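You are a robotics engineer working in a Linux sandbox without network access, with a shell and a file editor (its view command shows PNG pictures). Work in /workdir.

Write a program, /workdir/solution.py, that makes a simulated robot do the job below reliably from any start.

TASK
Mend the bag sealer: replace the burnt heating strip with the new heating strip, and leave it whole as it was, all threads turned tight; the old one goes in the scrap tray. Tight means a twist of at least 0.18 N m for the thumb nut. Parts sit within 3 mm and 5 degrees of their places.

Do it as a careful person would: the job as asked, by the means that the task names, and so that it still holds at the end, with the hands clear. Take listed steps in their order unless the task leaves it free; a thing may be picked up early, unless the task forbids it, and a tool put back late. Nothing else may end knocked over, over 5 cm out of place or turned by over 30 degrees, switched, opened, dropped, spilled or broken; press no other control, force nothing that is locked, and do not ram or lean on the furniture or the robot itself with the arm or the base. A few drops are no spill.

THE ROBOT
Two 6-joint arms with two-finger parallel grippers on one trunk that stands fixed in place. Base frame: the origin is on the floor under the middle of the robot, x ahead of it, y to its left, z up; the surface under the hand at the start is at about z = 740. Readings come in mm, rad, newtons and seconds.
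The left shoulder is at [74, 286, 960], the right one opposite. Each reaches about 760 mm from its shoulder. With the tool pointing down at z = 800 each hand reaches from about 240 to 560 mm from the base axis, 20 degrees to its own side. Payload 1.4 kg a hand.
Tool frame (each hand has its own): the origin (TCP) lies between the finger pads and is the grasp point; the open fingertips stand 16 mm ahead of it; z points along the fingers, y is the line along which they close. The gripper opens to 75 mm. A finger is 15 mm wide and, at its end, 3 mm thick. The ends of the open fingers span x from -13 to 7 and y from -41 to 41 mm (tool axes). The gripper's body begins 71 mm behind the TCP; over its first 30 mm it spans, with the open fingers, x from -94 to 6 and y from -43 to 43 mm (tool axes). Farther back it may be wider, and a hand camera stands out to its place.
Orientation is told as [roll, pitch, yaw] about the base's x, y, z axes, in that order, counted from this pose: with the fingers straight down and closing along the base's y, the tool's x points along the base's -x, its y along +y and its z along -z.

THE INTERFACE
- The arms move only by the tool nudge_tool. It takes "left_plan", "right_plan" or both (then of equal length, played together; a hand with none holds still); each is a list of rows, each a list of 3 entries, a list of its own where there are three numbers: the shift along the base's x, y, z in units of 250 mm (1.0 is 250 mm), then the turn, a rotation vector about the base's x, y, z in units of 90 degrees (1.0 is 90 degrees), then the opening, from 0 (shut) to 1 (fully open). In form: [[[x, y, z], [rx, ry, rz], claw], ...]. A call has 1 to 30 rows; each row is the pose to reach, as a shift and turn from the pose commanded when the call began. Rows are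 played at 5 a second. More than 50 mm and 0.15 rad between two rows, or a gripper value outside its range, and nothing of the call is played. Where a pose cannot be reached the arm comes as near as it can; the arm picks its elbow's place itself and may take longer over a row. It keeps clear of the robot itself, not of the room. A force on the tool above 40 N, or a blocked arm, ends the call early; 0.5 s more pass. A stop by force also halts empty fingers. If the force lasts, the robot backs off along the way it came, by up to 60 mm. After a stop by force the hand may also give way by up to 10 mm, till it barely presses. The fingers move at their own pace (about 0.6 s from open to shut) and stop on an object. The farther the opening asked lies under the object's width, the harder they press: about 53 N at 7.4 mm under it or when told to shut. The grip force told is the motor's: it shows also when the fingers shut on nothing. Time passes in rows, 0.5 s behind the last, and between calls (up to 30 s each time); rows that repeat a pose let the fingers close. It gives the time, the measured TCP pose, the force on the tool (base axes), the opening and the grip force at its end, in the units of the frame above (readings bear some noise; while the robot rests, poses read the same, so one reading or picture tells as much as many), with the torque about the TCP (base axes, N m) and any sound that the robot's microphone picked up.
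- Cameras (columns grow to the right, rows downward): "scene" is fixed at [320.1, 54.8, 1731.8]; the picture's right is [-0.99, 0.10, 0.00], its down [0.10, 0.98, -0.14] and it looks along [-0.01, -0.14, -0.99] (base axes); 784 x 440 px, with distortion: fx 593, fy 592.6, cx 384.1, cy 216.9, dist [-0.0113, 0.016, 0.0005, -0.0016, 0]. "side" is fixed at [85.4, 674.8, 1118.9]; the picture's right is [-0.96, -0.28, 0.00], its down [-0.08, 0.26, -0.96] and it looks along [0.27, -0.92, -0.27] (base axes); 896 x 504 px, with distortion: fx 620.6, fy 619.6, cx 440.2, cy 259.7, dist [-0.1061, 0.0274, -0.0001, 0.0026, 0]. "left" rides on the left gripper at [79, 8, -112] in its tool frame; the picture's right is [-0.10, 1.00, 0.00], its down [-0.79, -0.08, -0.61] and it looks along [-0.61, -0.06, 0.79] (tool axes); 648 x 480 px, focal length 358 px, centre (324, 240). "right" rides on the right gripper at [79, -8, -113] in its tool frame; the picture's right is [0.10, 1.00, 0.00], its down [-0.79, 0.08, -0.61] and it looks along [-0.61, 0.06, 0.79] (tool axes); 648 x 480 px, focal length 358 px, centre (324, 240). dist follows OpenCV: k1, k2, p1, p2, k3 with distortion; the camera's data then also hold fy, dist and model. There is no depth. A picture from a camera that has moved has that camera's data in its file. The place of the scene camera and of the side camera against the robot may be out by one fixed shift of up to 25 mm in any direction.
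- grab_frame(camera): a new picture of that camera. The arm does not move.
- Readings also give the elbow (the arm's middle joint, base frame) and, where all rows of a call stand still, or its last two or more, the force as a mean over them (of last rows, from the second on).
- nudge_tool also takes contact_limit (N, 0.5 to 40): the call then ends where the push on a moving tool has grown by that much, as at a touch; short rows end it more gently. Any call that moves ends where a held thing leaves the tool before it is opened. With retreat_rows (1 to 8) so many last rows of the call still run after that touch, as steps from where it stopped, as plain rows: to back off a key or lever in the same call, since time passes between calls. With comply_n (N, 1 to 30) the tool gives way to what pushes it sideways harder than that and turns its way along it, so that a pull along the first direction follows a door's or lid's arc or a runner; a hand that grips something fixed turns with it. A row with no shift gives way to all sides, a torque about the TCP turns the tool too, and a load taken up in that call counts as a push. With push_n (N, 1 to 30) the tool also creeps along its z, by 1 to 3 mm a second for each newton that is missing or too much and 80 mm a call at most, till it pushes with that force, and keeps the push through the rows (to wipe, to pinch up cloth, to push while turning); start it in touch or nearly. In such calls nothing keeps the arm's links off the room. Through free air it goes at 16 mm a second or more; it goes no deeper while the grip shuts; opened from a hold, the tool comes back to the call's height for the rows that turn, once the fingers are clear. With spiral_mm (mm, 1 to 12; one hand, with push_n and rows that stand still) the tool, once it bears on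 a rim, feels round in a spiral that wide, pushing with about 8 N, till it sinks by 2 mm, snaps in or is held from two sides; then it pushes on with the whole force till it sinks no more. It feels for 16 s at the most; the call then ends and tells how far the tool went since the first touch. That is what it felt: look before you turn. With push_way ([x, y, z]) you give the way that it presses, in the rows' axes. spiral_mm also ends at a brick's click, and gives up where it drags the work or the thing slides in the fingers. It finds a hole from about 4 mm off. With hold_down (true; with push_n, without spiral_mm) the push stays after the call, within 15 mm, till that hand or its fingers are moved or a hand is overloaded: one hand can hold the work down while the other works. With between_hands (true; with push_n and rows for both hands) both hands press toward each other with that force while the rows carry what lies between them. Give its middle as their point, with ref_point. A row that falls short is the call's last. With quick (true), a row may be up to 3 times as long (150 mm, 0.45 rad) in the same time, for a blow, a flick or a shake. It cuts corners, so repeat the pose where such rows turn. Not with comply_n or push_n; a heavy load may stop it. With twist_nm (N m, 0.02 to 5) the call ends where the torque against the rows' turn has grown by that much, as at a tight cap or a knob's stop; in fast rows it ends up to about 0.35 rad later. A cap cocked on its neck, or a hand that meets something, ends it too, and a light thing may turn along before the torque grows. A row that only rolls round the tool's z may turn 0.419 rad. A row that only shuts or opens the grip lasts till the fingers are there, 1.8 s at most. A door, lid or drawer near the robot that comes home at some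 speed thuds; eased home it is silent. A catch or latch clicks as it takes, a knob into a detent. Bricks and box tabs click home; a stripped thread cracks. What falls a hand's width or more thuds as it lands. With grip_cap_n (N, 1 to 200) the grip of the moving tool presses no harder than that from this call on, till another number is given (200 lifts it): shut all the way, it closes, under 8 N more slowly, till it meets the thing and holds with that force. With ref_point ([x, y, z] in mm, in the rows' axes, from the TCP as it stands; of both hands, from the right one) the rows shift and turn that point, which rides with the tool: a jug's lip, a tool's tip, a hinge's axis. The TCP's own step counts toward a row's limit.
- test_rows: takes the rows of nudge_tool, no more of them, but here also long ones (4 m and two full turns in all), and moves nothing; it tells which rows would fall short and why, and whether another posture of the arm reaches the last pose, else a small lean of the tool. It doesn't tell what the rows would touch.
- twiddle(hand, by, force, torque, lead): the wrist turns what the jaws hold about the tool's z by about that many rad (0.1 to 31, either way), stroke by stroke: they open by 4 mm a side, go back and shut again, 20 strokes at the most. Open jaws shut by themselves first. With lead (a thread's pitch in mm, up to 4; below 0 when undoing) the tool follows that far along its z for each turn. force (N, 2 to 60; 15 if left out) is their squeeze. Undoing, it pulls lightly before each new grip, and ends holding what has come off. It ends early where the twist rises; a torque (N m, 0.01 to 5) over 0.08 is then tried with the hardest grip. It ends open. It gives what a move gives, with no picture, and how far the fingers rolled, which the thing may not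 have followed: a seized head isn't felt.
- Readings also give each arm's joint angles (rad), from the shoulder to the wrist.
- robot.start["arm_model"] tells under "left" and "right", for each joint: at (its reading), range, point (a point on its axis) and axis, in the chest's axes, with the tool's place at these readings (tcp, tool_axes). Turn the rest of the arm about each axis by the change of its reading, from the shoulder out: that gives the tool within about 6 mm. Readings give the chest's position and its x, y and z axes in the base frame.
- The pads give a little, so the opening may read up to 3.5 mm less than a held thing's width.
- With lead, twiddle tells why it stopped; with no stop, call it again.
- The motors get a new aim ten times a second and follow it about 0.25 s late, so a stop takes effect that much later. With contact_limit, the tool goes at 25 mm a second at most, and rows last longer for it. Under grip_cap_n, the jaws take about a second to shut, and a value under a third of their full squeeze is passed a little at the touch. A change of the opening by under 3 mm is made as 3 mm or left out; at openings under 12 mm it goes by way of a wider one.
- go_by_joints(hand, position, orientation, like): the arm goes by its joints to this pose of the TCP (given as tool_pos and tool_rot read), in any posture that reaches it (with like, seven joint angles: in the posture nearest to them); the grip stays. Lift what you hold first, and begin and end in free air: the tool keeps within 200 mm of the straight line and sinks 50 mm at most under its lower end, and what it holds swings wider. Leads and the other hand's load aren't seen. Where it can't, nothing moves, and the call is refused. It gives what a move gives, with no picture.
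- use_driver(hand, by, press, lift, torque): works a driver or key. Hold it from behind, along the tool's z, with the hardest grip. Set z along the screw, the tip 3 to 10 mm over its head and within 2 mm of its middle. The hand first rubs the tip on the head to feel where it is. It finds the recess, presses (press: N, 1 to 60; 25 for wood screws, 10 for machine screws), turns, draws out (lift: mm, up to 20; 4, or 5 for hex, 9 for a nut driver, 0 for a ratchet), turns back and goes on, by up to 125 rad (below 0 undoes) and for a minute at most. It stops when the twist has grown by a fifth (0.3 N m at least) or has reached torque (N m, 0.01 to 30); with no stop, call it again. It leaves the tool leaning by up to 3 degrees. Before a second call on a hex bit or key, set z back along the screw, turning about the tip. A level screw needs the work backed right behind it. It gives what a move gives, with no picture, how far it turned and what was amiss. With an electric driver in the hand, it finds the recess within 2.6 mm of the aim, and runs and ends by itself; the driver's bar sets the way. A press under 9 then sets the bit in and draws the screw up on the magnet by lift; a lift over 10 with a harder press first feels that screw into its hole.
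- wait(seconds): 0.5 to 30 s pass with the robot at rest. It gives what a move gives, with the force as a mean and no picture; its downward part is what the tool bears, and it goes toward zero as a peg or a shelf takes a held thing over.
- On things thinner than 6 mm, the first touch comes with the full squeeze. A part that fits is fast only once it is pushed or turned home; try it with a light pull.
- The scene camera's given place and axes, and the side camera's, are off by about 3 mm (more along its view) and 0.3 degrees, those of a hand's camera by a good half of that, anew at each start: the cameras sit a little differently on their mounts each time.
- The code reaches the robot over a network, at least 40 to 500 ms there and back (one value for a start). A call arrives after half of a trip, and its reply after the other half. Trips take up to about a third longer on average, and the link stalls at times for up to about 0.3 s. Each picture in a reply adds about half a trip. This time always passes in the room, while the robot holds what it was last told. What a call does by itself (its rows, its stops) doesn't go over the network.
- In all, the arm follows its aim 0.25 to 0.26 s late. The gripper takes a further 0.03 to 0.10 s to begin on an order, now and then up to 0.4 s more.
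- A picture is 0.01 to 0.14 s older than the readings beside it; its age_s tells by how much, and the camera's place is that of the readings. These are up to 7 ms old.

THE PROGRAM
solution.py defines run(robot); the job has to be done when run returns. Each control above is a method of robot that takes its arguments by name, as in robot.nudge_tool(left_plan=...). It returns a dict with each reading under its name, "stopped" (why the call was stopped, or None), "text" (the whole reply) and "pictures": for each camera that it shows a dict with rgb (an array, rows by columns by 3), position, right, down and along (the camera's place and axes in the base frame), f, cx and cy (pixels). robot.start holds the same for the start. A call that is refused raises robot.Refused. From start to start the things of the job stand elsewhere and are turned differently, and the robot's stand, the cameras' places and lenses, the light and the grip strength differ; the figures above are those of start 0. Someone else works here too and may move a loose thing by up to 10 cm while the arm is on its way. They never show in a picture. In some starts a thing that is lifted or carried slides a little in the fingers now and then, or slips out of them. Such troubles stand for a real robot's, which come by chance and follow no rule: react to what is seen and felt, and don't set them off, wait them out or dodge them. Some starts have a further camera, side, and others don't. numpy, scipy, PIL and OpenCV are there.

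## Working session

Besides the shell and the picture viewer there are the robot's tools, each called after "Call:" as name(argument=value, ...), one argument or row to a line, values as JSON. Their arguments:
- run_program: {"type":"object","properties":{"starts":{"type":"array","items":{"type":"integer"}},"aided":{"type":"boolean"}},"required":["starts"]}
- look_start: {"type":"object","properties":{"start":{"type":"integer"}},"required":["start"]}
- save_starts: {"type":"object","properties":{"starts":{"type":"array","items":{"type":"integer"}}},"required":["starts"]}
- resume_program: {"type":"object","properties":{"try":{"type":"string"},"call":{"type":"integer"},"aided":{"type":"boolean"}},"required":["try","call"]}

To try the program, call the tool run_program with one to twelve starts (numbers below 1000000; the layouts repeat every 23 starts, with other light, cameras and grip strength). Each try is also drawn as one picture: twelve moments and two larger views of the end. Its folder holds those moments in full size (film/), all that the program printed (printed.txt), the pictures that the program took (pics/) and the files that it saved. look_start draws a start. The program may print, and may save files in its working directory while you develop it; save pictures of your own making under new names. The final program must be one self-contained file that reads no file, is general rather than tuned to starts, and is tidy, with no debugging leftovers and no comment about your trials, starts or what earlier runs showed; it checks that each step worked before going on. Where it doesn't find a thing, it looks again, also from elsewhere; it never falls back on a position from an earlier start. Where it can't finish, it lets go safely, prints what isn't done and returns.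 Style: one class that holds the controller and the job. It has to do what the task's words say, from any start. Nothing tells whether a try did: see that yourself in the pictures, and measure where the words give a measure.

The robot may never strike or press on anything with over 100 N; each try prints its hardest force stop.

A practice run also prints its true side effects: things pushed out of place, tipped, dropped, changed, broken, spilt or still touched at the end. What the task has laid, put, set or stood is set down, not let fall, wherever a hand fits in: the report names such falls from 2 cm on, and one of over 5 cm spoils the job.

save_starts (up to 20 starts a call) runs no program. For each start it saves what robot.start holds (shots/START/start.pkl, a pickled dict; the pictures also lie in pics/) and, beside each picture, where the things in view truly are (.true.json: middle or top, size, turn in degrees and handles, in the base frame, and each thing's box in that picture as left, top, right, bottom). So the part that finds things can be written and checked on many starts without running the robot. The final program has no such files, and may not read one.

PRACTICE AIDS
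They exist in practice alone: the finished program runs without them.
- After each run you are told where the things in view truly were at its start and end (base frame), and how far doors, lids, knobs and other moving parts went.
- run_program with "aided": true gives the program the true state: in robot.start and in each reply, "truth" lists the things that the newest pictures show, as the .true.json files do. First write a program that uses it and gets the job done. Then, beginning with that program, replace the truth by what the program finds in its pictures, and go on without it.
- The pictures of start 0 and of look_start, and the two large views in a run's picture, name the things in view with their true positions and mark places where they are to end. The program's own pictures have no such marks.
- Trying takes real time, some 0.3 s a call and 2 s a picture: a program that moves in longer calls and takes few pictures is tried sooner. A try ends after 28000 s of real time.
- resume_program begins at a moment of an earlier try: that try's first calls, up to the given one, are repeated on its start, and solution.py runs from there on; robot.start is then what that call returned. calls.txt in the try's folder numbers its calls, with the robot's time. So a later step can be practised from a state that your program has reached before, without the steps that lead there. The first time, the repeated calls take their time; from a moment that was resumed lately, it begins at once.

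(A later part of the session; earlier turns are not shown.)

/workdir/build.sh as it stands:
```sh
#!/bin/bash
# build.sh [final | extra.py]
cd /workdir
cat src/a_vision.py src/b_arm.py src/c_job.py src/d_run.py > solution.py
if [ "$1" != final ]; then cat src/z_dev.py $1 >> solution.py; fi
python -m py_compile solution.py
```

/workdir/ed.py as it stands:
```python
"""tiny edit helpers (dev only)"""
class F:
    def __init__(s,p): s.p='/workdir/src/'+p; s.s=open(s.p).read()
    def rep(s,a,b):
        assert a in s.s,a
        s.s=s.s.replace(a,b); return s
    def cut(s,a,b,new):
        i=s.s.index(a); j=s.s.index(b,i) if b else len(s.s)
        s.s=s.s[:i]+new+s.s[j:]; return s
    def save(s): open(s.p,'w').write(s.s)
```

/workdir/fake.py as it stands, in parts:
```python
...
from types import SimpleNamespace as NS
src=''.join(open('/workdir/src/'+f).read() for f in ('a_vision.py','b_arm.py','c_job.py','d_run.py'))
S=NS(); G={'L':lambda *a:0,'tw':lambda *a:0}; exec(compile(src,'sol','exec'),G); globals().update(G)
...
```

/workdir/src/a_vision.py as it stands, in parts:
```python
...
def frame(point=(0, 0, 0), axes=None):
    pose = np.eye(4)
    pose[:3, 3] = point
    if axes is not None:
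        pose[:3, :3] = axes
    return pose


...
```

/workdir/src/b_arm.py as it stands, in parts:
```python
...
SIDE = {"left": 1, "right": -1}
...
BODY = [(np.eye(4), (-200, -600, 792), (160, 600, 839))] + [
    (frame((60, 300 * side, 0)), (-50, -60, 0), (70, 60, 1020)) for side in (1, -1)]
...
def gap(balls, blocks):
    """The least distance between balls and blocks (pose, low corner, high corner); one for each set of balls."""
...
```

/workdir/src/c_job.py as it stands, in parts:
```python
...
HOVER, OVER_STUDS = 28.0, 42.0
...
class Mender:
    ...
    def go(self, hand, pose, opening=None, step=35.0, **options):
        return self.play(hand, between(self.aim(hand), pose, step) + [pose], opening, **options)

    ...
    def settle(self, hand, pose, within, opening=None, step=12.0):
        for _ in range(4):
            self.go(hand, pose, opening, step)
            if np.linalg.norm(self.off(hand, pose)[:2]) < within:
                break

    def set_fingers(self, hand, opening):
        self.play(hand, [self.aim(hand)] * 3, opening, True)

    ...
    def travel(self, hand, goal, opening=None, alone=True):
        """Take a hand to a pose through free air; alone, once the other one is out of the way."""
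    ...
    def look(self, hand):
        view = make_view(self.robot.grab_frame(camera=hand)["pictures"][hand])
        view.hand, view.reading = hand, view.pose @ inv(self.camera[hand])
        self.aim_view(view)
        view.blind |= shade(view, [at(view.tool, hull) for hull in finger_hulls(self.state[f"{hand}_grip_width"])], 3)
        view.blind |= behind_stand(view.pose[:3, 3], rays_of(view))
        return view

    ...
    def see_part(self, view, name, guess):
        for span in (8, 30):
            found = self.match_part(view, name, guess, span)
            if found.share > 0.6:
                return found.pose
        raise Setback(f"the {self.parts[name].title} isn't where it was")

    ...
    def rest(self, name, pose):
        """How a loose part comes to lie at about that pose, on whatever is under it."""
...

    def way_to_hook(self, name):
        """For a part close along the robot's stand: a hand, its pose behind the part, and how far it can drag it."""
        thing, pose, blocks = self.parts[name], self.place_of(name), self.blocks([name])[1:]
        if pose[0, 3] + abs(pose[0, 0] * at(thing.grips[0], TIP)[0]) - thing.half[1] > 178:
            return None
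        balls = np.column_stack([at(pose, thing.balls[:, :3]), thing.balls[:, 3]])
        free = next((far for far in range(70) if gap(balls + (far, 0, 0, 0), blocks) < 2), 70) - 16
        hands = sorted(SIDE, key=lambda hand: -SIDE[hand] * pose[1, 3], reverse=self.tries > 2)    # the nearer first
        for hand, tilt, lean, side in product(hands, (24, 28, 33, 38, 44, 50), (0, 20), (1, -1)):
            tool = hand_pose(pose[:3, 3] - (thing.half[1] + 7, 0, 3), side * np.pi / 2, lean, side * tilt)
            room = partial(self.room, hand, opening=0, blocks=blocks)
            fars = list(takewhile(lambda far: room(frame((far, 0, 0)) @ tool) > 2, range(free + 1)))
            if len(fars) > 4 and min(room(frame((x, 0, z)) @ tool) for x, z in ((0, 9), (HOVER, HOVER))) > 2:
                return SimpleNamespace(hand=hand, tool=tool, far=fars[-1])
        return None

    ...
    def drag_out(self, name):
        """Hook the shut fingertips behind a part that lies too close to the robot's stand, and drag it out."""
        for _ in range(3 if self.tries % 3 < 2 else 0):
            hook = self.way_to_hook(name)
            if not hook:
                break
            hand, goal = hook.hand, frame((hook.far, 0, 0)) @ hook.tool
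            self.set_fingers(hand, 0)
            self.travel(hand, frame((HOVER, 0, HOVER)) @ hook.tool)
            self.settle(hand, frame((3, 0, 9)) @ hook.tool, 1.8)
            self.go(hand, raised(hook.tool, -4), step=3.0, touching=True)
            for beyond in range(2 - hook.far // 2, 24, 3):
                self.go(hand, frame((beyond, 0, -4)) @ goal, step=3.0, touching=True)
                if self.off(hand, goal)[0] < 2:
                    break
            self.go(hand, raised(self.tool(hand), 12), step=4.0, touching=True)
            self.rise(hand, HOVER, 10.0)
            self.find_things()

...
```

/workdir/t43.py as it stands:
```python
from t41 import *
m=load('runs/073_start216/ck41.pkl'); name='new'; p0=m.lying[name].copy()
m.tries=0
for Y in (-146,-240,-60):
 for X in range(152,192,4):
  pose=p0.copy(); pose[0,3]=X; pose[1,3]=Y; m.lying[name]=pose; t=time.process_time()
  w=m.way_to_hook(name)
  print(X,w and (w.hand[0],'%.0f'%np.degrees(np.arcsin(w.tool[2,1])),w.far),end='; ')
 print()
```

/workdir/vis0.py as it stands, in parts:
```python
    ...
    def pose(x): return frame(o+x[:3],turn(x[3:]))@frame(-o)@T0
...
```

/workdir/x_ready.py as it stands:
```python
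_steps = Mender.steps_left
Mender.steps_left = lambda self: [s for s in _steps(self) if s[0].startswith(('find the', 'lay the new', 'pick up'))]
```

```bash
cd /workdir && cp -r src src_bak15 && for s in 46193 46354; do echo == $s; grep -n "DRAG\|SETBACK\|shift\|spot " runs/082_start$s/log.txt | sed -e "s/.*'new': '/new /" -e "s/'old.*//" | cut -c1-170; done; for s in 46216 46239 46262 46285 46308 46331; do echo == $s; grep -n "DRAG\|SETBACK\|shift" runs/082_start$s/log.txt | sed -e "s/.*'new': '/new /" | cut -c1-150; done
```

```text
== 46193
new [ 180.3 -143.   749. ] [ 0.   0.  90.6]'}
28:  30.9 #22    DRAG right [ 180.3 -143.   749. ] [ 0.   0.  90.6] [ 173.8 -141.   760.1] [152.   0. -90.] 8
new [ 189.1 -143.6  749. ] [ 0.  -0.  90.5]'}
50:  55.5 #38    spot left [ 270. -155.  753.] [  0.    0.  -84.2] cpu 0.59
61:  72.6 #47 !! SETBACK approach the fingers don't get around the new strip
new [ 189.  -143.6  749. ] [ -0.    0.  -89.6]'}
80:  81.2 #54    spot left [ 270. -155.  753.] [  0.    0.  -84.2] cpu 0.52
90:  96.5 #62 !! SETBACK approach the fingers don't get around the new strip
new [ 189.1 -143.5  749. ] [ -0.    0.  -89.6]'}
120: 133.7 #93    spot left [ 270. -155.  753.] [  0.    0.  -84.2] cpu 0.71
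132: 150.5 #103 !! SETBACK approach the fingers don't get around the new strip
new [ 189.1 -143.6  749. ] [ -0.    0.  -89.6]'}
163: 187.7 #134    spot left [ 270. -155.  753.] [  0.    0.  -84.2] cpu 0.66
new [ 276.1 -154.   753. ] [ -0.   -0.  -83.8]'}
== 46354
new [ 182. -144.  749.] [ 0.  -0.  90.7]'}
27:  35.5 #22    DRAG right [ 182. -144.  749.] [ 0.  -0.  90.7] [ 174.5 -142.   760.6] [156.   0. -90.] 10
new [ 183.9 -146.1  749. ] [ 0.  -0.  90.5]'}
50:  66.0 #40    DRAG right [ 183.9 -146.1  749. ] [ 0.  -0.  90.5] [ 176.4 -144.1  760.6] [156.   0. -90.] 4
new [ 181.4 -145.4  749. ] [ 0.  -0.  90.5]'}
66:  87.3 #51    DRAG right [ 181.4 -145.4  749. ] [ 0.  -0.  90.5] [ 173.9 -143.4  760.6] [156.   0. -90.] 7
new [ 186.8 -146.   749. ] [ 0.  -0.  90.4]'}
85: 111.9 #65    spot left [ 270. -155.  753.] [  0.    0.  -83.9] cpu 0.54
new [ 274.7 -157.3  753. ] [ -0.    0.  -83.8]'}
== 46216
new [ 179.7 -137.7  749. ] [ 0.  -0.  90.2]'}
28:  36.3 #22    DRAG right [ 179.7 -137.7  749. ] [ 0.  -0.  90.2] [ 172.2 -135.7  760.6] [156.   0. -90.] 9
new [ 199.8 -137.1  749. ] [ 0.  -0.  87.7]'}
new [ 270.2 -153.8  753. ] [ 0.  -0.  95.3]'}
== 46239
new [ 180.6 -140.8  749. ] [ 0. -0. 91.]'}
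31:  31.4 #22    DRAG right [ 180.6 -140.8  749. ] [ 0. -0. 91.] [ 173.1 -138.8  760.6] [156.   0. -90.] 10
new [ 197.5 -141.3  749. ] [ 0. -0. 89.]'}
new [ 273.2 -153.1  753. ] [ 0. -0. 96.]'}
== 46262
new [ 179.4 -139.5  749. ] [ 0.  -0.  90.5]'}
29:  30.3 #22    DRAG right [ 179.4 -139.5  749. ] [ 0.  -0.  90.5] [ 171.9 -137.5  760.6] [156.   0. -90.] 9
new [ 199. -142.  749.] [ 0.  -0.  89.4]'}
new [ 273.6 -154.3  753. ] [ -0.   0. -99.]'}
== 46285
new [ 180.8 -139.3  749. ] [ 0.  -0.  90.4]'}
29:  34.5 #22    DRAG right [ 180.8 -139.3  749. ] [ 0.  -0.  90.4] [ 173.3 -137.3  760.6] [156.   0. -90.] 8
new [ 187.3 -142.6  749. ] [ 0.  -0.  90.1]'}
new [ 274.8 -155.5  753. ] [ -0.    0.  -83.2]'}
== 46308
new [ 177.1 -142.5  748.9] [ 0.  -0.  90.8]'}
29:  35.6 #22    DRAG right [ 177.1 -142.5  748.9] [ 0.  -0.  90.8] [ 170.6 -140.5  760.1] [152.   0. -90.] 11
new [ 187.5 -143.5  748.9] [ 0.  -0.  90.8]'}
new [ 271.3 -154.1  753. ] [ 0.  -0.  80.8]'}
== 46331
new [ 181.7 -142.1  749. ] [ 0.  -0.  90.4]'}
31:  34.7 #22    DRAG right [ 181.7 -142.1  749. ] [ 0.  -0.  90.4] [ 174.2 -140.1  760.6] [156.   0. -90.] 11
new [ 199.7 -143.7  749. ] [ 0. -0. 88.]'}
new [ 273.  -155.8  753. ] [ 0.  -0.  80.3]'}
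```

```bash
cd /workdir && awk '/> approach/{c++} c>=1 && c<=2' runs/082_start46193/log.txt | cut -c1-220 | head -60
```

```text
  55.5 #38 > approach new
  61.3 #39   nudge l n3 d[ 0.  0. -0.] r[-0. -0. -0.]  -> [234.5, 396.7, 991.3] F[0.4, -0.2, -0.4] M[-0.01, 0.0, -0.03] w25.3 0N 
  66.4 #40   nudge l n22 d[ -43.8 -468.9 -200.2] r[ -15.     9.1 -111.4]  -> [189.8, -76.0, 794.9] F[0.1, 0.7, -0.1] M[0.01, 0.01, -0.06] w25.3 0N 
  66.4 #41   locate 16 new_strip_model span 8 share 0.9 vis 0.74 chg [ 0.61 -5.72 -2.09  0.15 -0.23 -0.51] sd [0.21 0.22 0.74 0.57 0.48 0.14]
  67.7 #42   nudge l n3 d[ -5.4   2.9 -20.1] r[-0.   0.3 -0.6]  -> [187.6, -73.2, 780.0] F[0.3, -1.4, -1.0] M[0.04, -0.01, 0.02] w25.3 0N ["left hand out of reach, approached as far as the arm can: row 2 (row 2: the arm 
  68.4 #43   nudge l n2 d[-1.8  0.  -3. ] r[ 0.2  0.  -0.4]  -> [186.5, -73.4, 779.6] F[-0.3, -0.2, 0.2] M[-0.01, 0.02, -0.01] w25.3 0N ["left hand out of reach, approached as far as the arm can: row 1 (row 1: the arm wo
  69.4 #44   nudge l n2 d[-0.9  0.1 -2.1] r[ 0.2  0.  -0.3]  -> [186.5, -73.4, 779.6] F[0.9, -0.1, -0.4] M[0.01, -0.03, -0.03] w25.3 0N 
  70.4 #45   nudge l n2 d[-0.9  0.1 -2. ] r[ 0.2 -0.1 -0.3]  -> [186.5, -73.4, 779.6] F[0.7, 0.1, 0.1] M[0.04, 0.0, 0.0] w25.3 0N 
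  71.4 #46   nudge l n6 d[ -0.8   0.  -16. ] r[ 0.2 -0.1 -0.3] {'contact_limit': 15} -> [185.7, -72.2, 774.7] F[-0.5, -0.1, 1.1] M[0.04, -0.03, 0.01] w25.3 0N ["left hand out of reach, approached as far as the arm can: r
  72.6 #47   nudge l n3 d[ 0. -0. -8.] r[-0. -0.  0.] {'contact_limit': 15} -> [186.2, -73.5, 768.6] F[0.1, 0.0, -0.2] M[0.01, -0.01, -0.01] w25.3 0N 
  72.6 #47 !! SETBACK approach the fingers don't get around the new strip
  72.6 #47 > regroup
  72.6 #47 > regroup
  74.1 #48   nudge l n3 d[ 0. -0. -0.] r[-0.  0. -0.]  -> [186.3, -73.8, 767.7] F[0.9, 0.8, 0.9] M[-0.05, -0.02, 0.0] w35.2 0N 
  75.9 #49   nudge l n6 d[15.8 -0.4 42.9] r[-0.4 -0.   0.4]  -> [199.3, -72.0, 804.8] F[-0.4, 0.3, -0.7] M[0.0, 0.01, -0.04] w35.2 0N 
  75.9 #50   locate 17 sealer_model span 10 share 0.84 vis 0.52 chg [-2.05  0.77 -0.11  0.21  0.05  0.79] sd [0.47 0.33 2.09 0.24 0.29 0.08]
  75.9 #50 > find_things
  81.2 #51   nudge l n21 d[ 32.5 468.3 189.7] r[ 15.4  -9.5 111.6]  -> [230.8, 393.9, 996.8] F[0.5, -1.0, -0.3] M[-0.02, -0.02, -0.02] w35.2 0N 
  81.2 #54   locate 18 sealer_model span 10 share 0.87 vis 0.51 chg [-2.05  0.75 -0.49  0.24  0.04  0.79] sd [0.45 0.31 2.   0.23 0.29 0.08]
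  81.2 #54   locate 19 new_strip_model span 6 share 0.61 vis 1.0 chg [-1.08  1.    0.03  0.   -0.    0.44] sd [0.38 0.11 0.5  0.1  0.1  0.07]
  81.2 #54   locate 20 new_strip_model span 6 share 0.44 vis 1.0 chg [-4.15  0.62  0.03  0.   -0.    0.46] sd [1.08 0.13 0.5  0.1  0.1  0.1 ]
  81.2 #54   locate 21 new_strip_model span 6 share 0.17 vis 1.0 chg [ 0.7   8.13  0.01 -0.   -0.    0.21] sd [0.89 0.18 0.5  0.1  0.1  0.15]
  81.2 #54    shift [ 4.46  5.43 13.38  0.    0.    0.18] mount [-0.32 -0.23  0.59] [ 2.6   0.44 -3.54] {'spares': '[ 272. -160.  744.] [ 0.  0. 88.]', 'scrap': '[328. 144. 744.] [0. 0. 2.]', 'new': '[ 189.  -143.6  749.
  81.2 #54 CHECKPOINT regroup 54
  81.2 #54 CHECKPOINT regroup 54
  81.2 #54 > park new
  81.2 #54 > drag_out new
  81.2 #54 > way_to_hook new
  81.2 #54 > way_to_park new
  81.2 #54    spot left [ 270. -155.  753.] [  0.    0.  -84.2] cpu 0.52
  81.2 #54 > approach new
  86.3 #55   nudge l n3 d[ 0.  0. -0.] r[-0. -0. -0.]  -> [230.8, 394.3, 996.9] F[0.0, 0.0, -0.3] M[-0.03, 0.02, -0.04] w25.3 0N 
  91.4 #56   nudge l n22 d[ -40.6 -466.3 -205.9] r[ -15.     9.6 -111.6]  -> [194.6, -70.9, 796.0] F[-0.6, 0.5, 0.1] M[0.04, 0.01, -0.01] w25.3 0N 
  91.4 #57   locate 22 new_strip_model span 8 share 0.91 vis 0.73 chg [ 0.58 -5.38 -1.52  0.14 -0.31 -0.48] sd [0.23 0.24 0.74 0.56 0.48 0.16]
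  92.6 #58   nudge l n3 d[ -9.9  -2.2 -20.6] r[ 0.4  0.5 -0.6]  -> [186.6, -72.6, 782.7] F[0.6, 0.2, 0.2] M[-0.02, -0.02, 0.01] w25.3 0N ["left hand out of reach, approached as far as the arm can: row 2 (row 2: the arm w
  93.4 #59   nudge l n2 d[-1.1 -0.3 -4.3] r[-0.1 -0.2 -0.1]  -> [186.6, -72.9, 782.2] F[0.6, 0.5, 0.1] M[0.02, 0.0, 0.02] w25.3 0N ["left hand out of reach, approached as far as the arm can: row 1 (row 1: the arm would m
  94.4 #60   nudge l n2 d[-0.8 -0.1 -3. ] r[-0.  -0.1 -0.1]  -> [186.3, -72.7, 779.0] F[-0.5, 1.2, 0.7] M[0.0, -0.01, 0.0] w25.3 0N 
  95.3 #61   nudge l n5 d[ -0.7  -0.2 -15.5] r[-0.  -0.1  0. ] {'contact_limit': 15} -> [185.3, -72.4, 776.9] F[0.7, -1.0, -0.7] M[0.0, 0.01, -0.02] w25.3 0N ["left hand out of reach, approached as far as the arm can: ro
  96.5 #62   nudge l n3 d[ 0. -0. -8.] r[-0. -0.  0.] {'contact_limit': 15} -> [185.9, -72.9, 770.2] F[-0.2, 0.6, 0.5] M[0.0, 0.03, 0.04] w25.3 0N 
  96.5 #62 !! SETBACK approach the fingers don't get around the new strip
  96.5 #62 > regroup
  96.5 #62 > regroup
  97.9 #63   nudge l n3 d[ 0. -0. -0.] r[-0.  0. -0.]  -> [185.8, -73.0, 769.9] F[-0.3, 0.4, 0.1] M[0.0, 0.03, 0.03] w35.2 0N 
  99.7 #64   nudge l n6 d[15.1  0.4 44.5] r[-0.3  0.1  0.1]  -> [197.1, -71.1, 808.8] F[-0.8, 0.8, -0.1] M[-0.02, -0.01, 0.0] w35.2 0N 
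  99.7 #65   locate 23 sealer_model span 10 share 0.86 vis 0.52 chg [-1.94  0.9   0.48  0.22  0.04  0.77] sd [0.48 0.32 2.05 0.23 0.29 0.08]
  99.7 #65 > find_things
 105.0 #66   nudge l n21 d[ 34.3 467.4 186. ] r[ 15.2 -10.  111.8]  -> [231.9, 394.6, 997.0] F[0.7, 0.6, -1.0] M[0.0, 0.0, 0.03] w35.2 0N 
 105.0 #69   locate 24 sealer_model span 10 share 0.86 vis 0.51 chg [-1.96  0.9   0.27  0.24  0.05  0.78] sd [0.48 0.32 2.06 0.23 0.29 0.08]
 105.0 #69   locate 25 new_strip_model span 6 share 0.62 vis 1.0 chg [-1.04  0.9   0.02  0.   -0.    0.45] sd [0.39 0.11 0.5  0.1  0.1  0.07]
 105.0 #69   locate 26 new_strip_model span 6 share 0.17 vis 1.0 chg [ 3.31  8.03  0.   -0.   -0.    0.19] sd [0.83 0.18 0.5  0.1  0.1  0.15]
 105.0 #69   locate 27 new_strip_model span 6 share 0.18 vis 1.0 chg [-1.09 -6.85  0.01  0.    0.    0.82] sd [0.49 0.25 0.5  0.1  0.1  0.18]
 105.0 #69    shift [ 4.52  5.41 13.11  0.    0.    0.19] mount [-0.32 -0.23  0.59] [ 2.6   0.44 -3.54] {'spares': '[ 272. -160.  744.] [ 0.  0. 88.]', 'scrap': '[328. 144. 744.] [0. 0. 2.]', 'new': '[ 189.1 -143.5  749.
 109.7 #71   nudge l n4 d[ 35.3  19.3 -50.2] r[  8.6 -17.    7.1]  -> [269.9, 414.7, 947.9] F[-0.4, 0.0, 1.3] M[-0.04, 0.02, -0.03] w75.0 0N 
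 111.8 #73   nudge l n7 d[  14.1 -167.3   -1. ] r[  0.1  -0.2 -41.8]  -> [281.7, 246.8, 946.3] F[0.5, -0.4, -0.7] M[0.0, 0.01, 0.0] w75.0 0N 
 113.7 #75   nudge l n6 d[   2.2 -165.3    0.9] r[ -0.    0.  -31.7]  -> [285.4, 83.7, 948.4] F[-0.6, -0.9, 0.7] M[0.01, 0.04, 0.03] w75.0 0N 
 116.1 #77   nudge l n8 d[138.9 164.5  -1. ] r[-0.   0.3 35.8]  -> [424.6, 248.8, 947.4] F[1.4, -0.2, -0.2] M[-0.01, 0.0, 0.01] w75.0 0N 
 118.0 #79   nudge l n6 d[  -0.3 -167.7    0.2] r[  0.1   0.2 -22.8]  -> [421.3, 79.2, 948.2] F[0.1, 0.2, -0.2] M[0.02, -0.04, 0.02] w75.0 0N 
 119.9 #81   nudge l n6 d[ -26.  -155.9   -0.3] r[  0.2  -0.1 -17.5]  -> [397.7, -75.4, 950.1] F[-1.1, 1.2, 0.4] M[-0.01, -0.01, 0.02] w75.0 0N 
 123.9 #83   nudge l n16 d[-165.7  471.4   42.4] r[ 4.4 20.9 70.3]  -> [232.1, 395.6, 990.0] F[0.0, -1.8, -0.5] M[-0.05, 0.02, 0.03] w75.0 0N 
 125.5 #84   nudge r n5 d[ 47.6  86.2 -44. ] r[  1.8 -20.1  11.8]  -> [285.1, -251.2, 945.9] F[0.8, -0.6, -0.3] M[-0.01, 0.01, 0.0] w74.8 0N 
```

```bash
cd /workdir && for s in 46193 46216 46285 46331 46354; do echo == $s; awk '/DRAG/{c++} c==1 && !/find_things/{print} /> find_things/{if(c==1) exit}' runs/082_start$s/log.txt | sed -e 's/ r\[[^]]*\]//' -e 's/M\[.*\] w/w/' | cut -c8-170 | tail -n +4; done
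```

```text
== 46193
#25   nudge r n4 d[-23.2   1.  -21.9]  -> [176.6, -140.5, 768.2] F[0.1, 0.2, -0.2] w0.0 38N 
#26   nudge r n2 d[-1.6 -0.7  0.7]  -> [174.0, -142.2, 768.3] F[0.1, 0.1, 1.3] w0.0 37N 
#27   nudge r n6 d[ -3.    0.2 -12.6]  -> [167.3, -143.0, 759.1] F[0.2, -0.8, 2.3] w0.0 38N 
#28   nudge r n3 d[ 6.  0. -0.]  -> [169.8, -143.5, 759.5] F[-0.1, -0.2, 1.6] w0.0 38N 
#29   nudge r n2 d[ 3.  0. -0.]  -> [171.1, -143.6, 759.6] F[-1.4, -0.1, 0.8] w0.0 38N 
#30   nudge r n2 d[ 3.  0. -0.]  -> [173.8, -143.5, 760.1] F[-1.2, 0.2, 0.5] w0.0 38N 
#31   nudge r n2 d[ 3.  0. -0.]  -> [176.1, -143.9, 760.1] F[-1.0, 0.4, 2.4] w0.0 38N 
#32   nudge r n2 d[ 3.  0. -0.]  -> [178.4, -143.9, 760.4] F[-1.3, -0.5, 2.6] w0.0 37N 
#33   nudge r n6 d[-10.6  -2.3  16.2]  -> [176.8, -143.4, 769.9] F[0.4, -0.5, 0.2] w0.0 37N 
#34   nudge r n4 d[12.5  0.6 25.4]  -> [187.5, -142.9, 795.2] F[-0.1, -0.9, 0.2] w0.0 38N 
== 46216
#25   nudge r n4 d[-25.4   2.3 -20.3]  -> [176.8, -136.0, 768.8] F[0.1, 0.0, 0.1] w0.0 39N 
#26   nudge r n2 d[-1.2 -0.3  0.6]  -> [174.9, -136.2, 768.3] F[-0.3, -1.5, 0.4] w0.0 39N 
#27   nudge r n6 d[ -3.   -0.1 -12.5]  -> [167.7, -137.9, 761.1] F[0.0, 0.1, 3.5] w0.0 39N 
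#28   nudge r n4 d[ 7.  -0.1 -0.1]  -> [173.5, -137.2, 760.8] F[-0.3, -1.1, 1.4] w0.0 40N 
#29   nudge r n2 d[ 3. -0. -0.]  -> [176.0, -137.8, 760.5] F[-0.7, 0.4, 1.1] w0.0 39N 
#30   nudge r n2 d[ 3. -0. -0.]  -> [179.1, -137.6, 759.8] F[0.0, 0.7, 1.6] w0.0 39N 
#31   nudge r n2 d[ 3. -0. -0.]  -> [183.8, -135.8, 759.1] F[-1.0, -0.6, 1.4] w0.0 40N 
#32   nudge r n5 d[-4.1  0.8 14.6]  -> [182.5, -136.6, 769.3] F[-0.5, 0.2, 0.0] w0.0 40N 
#33   nudge r n4 d[12.8 -0.9 26.2]  -> [195.7, -135.7, 795.5] F[0.8, 0.1, 0.1] w0.0 39N 
== 46285
#25   nudge r n4 d[-25.6   1.3 -19.7]  -> [176.5, -136.7, 770.6] F[0.5, 0.7, 1.1] w0.0 38N 
#26   nudge r n2 d[-1.6 -0.9  0. ]  -> [173.1, -137.9, 769.9] F[1.5, -0.1, -1.2] w0.0 38N 
#27   nudge r n6 d[ -2.6  -0.1 -12.7]  -> [170.3, -137.6, 766.5] F[-0.5, 0.6, 3.4] w0.0 38N ["right hand out of reach, approached as far as the arm can: row 5 (row
#28   nudge r n3 d[ 6. -0. -0.]  -> [173.7, -139.8, 763.4] F[-0.9, 0.0, 1.6] w0.0 38N 
#29   nudge r n2 d[ 3. -0. -0.]  -> [176.2, -139.3, 764.0] F[-1.3, -0.1, 2.4] w0.0 38N 
#30   nudge r n2 d[ 3. -0. -0.]  -> [178.2, -139.6, 764.4] F[-1.4, -0.5, 1.7] w0.0 38N 
#31   nudge r n6 d[-4.9 -1.5 18.8]  -> [177.3, -140.2, 778.7] F[-0.2, 0.3, 0.4] w0.0 38N 
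#32   nudge r n5 d[13.1 -0.6 30.2]  -> [189.9, -140.5, 808.8] F[0.1, 0.0, -0.1] w0.0 38N 
== 46331
#25   nudge r n4 d[-25.3  -0.6 -20.6]  -> [177.7, -140.8, 771.2] F[-0.2, 0.4, -0.2] w0.0 34N 
#26   nudge r n2 d[-2.1  0.  -0.5]  -> [176.2, -139.9, 769.9] F[0.0, 0.2, 0.4] w0.0 35N 
#27   nudge r n6 d[ -3.7  -0.4 -12.7]  -> [170.3, -140.0, 763.4] F[-0.2, -0.1, 1.4] w0.0 35N 
#28   nudge r n4 d[ 8.  0. -0.]  -> [174.4, -143.3, 759.3] F[-0.8, 0.5, 1.6] w0.0 35N 
#29   nudge r n2 d[ 3. -0. -0.]  -> [177.3, -143.7, 759.5] F[-0.7, -1.0, 1.5] w0.0 36N 
#30   nudge r n2 d[ 3. -0. -0.]  -> [181.0, -142.7, 759.0] F[-0.7, 0.4, -0.5] w0.0 35N 
#31   nudge r n5 d[-4.6 -1.9 13.5]  -> [178.0, -145.0, 769.4] F[-1.4, -1.0, 0.6] w0.0 36N 
#32   nudge r n4 d[11.1 -2.3 26.3]  -> [188.4, -146.4, 795.8] F[-1.1, -0.8, 0.2] w0.0 35N 
== 46354
#25   nudge r n4 d[-25.3   0.3 -19.9]  -> [176.6, -141.7, 769.0] F[0.6, -0.1, -1.1] w0.0 34N 
#26   nudge r n2 d[-0.9 -0.7  0.2]  -> [176.1, -142.1, 769.1] F[0.5, 0.0, -0.3] w0.0 36N 
#27   nudge r n6 d[ -3.4  -0.3 -12.8]  -> [174.9, -141.2, 766.3] F[1.9, 0.6, 9.2] w0.0 35N 
#28   nudge r n4 d[ 7.  0. -0.]  -> [176.4, -142.2, 766.2] F[0.8, 0.2, 8.9] w0.0 35N 
#29   nudge r n2 d[ 3.  0. -0.]  -> [176.9, -142.1, 766.2] F[0.1, 0.3, 7.6] w0.0 35N 
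#30   nudge r n2 d[ 3.  0. -0.]  -> [177.3, -142.0, 766.1] F[-0.3, 0.6, 7.1] w0.0 35N 
#31   nudge r n2 d[ 3.  0. -0.]  -> [177.7, -142.2, 766.1] F[-0.7, 0.8, 7.4] w0.0 35N 
#32   nudge r n2 d[ 3.  0. -0.]  -> [178.5, -142.4, 766.0] F[-1.1, 0.7, 6.5] w0.0 35N 
#33   nudge r n2 d[ 3. -0. -0.]  -> [179.8, -143.2, 766.0] F[-1.8, 0.7, 4.3] w0.0 35N 
#34   nudge r n2 d[ 3. -0. -0.]  -> [181.8, -144.3, 766.2] F[-1.4, 0.3, 3.8] w0.0 34N 
#35   nudge r n8 d[-15.4  -1.4  21.9]  -> [180.2, -144.4, 776.9] F[1.0, 0.4, 0.0] w0.0 35N 
#36   nudge r n4 d[12.5 -0.1 26.6]  -> [190.9, -145.0, 803.5] F[0.2, 0.0, -0.3] w0.0 35N 
```

```bash
cd /workdir && cat > /tmp/e2.py <<'EOF'
import sys; sys.path.insert(0,'/workdir')
from ed import F
F('c_job.py').rep('''            hook = self.way_to_hook(name)
            if not hook:
                break
            hand, goal = hook.hand, frame((hook.far, 0, 0)) @ hook.tool
            self.set_fingers(hand, 0)
            self.travel(hand, frame((HOVER, 0, HOVER)) @ hook.tool)
''','''            hook = self.way_to_hook(name, SIDE)
            if not hook:
                break
            hand, guess = hook.hand, self.lying[name]
            self.set_fingers(hand, 0)
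            self.travel(hand, frame((HOVER, 0, HOVER)) @ hook.tool)
            self.lying[name] = self.rest(name, self.see_part(self.look(hand), name, guess))
            hook = self.way_to_hook(name, [hand], 6) or hook
            goal = frame((hook.far, 0, 0)) @ hook.tool
''').rep('''    def way_to_hook(self, name):''','''    def way_to_hook(self, name, hands, beyond=0):''').rep('''- thing.half[1] > 178:''','''- thing.half[1] > 178 + beyond:''').rep('''hands = sorted(SIDE, key=lambda hand: -SIDE[hand] * pose[1, 3], reverse=self.tries > 2)    # the nearer first''','''hands = sorted(hands, key=lambda hand: -SIDE[hand] * pose[1, 3], reverse=self.tries > 2)    # the nearer first''').rep('''(thing.half[1] + 7, 0, 3)''','''(thing.half[1] + 8, 0, 3)''').save()
EOF
python /tmp/e2.py; grep -n "BODY" src/*.py | head -20; sed -n 1,126p src/b_arm.py | grep -n "BODY = " -A8
```

```text
src/b_arm.py:9:BODY = [(np.eye(4), (-200, -600, 792), (160, 600, 839))] + [
src/c_job.py:185:        ease = min(linkage(hand, reading)[2], gap(own[:-5], BODY), apart - 15)
src/c_job.py:190:            room = min(room, gap(balls, blocks + BODY) + 4)
src/c_job.py:673:        return self.blocks([name])[1:] + BODY + [
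9:BODY = [(np.eye(4), (-200, -600, 792), (160, 600, 839))] + [
10-    (frame((60, 300 * side, 0)), (-50, -60, 0), (70, 60, 1020)) for side in (1, -1)]
11-STAND = (168, 862), (164, 792), (140, TABLE)    # x and z of the edges of the robot's stand and of the table under it
12-
13-
14-def hand_pose(tip, yaw, lean=0.0, tilt=0.0):
15-    """The tool with its fingertips at a point; they lean away from the camera and tilt sideways (degrees)."""
16-    axes = turn([0, 0, yaw]) @ turn([tilt * DEG, 0, 0]) @ turn([0, -lean * DEG, 0]) @ DOWN
17-    return frame(tip, axes) @ frame(-TIP)
```

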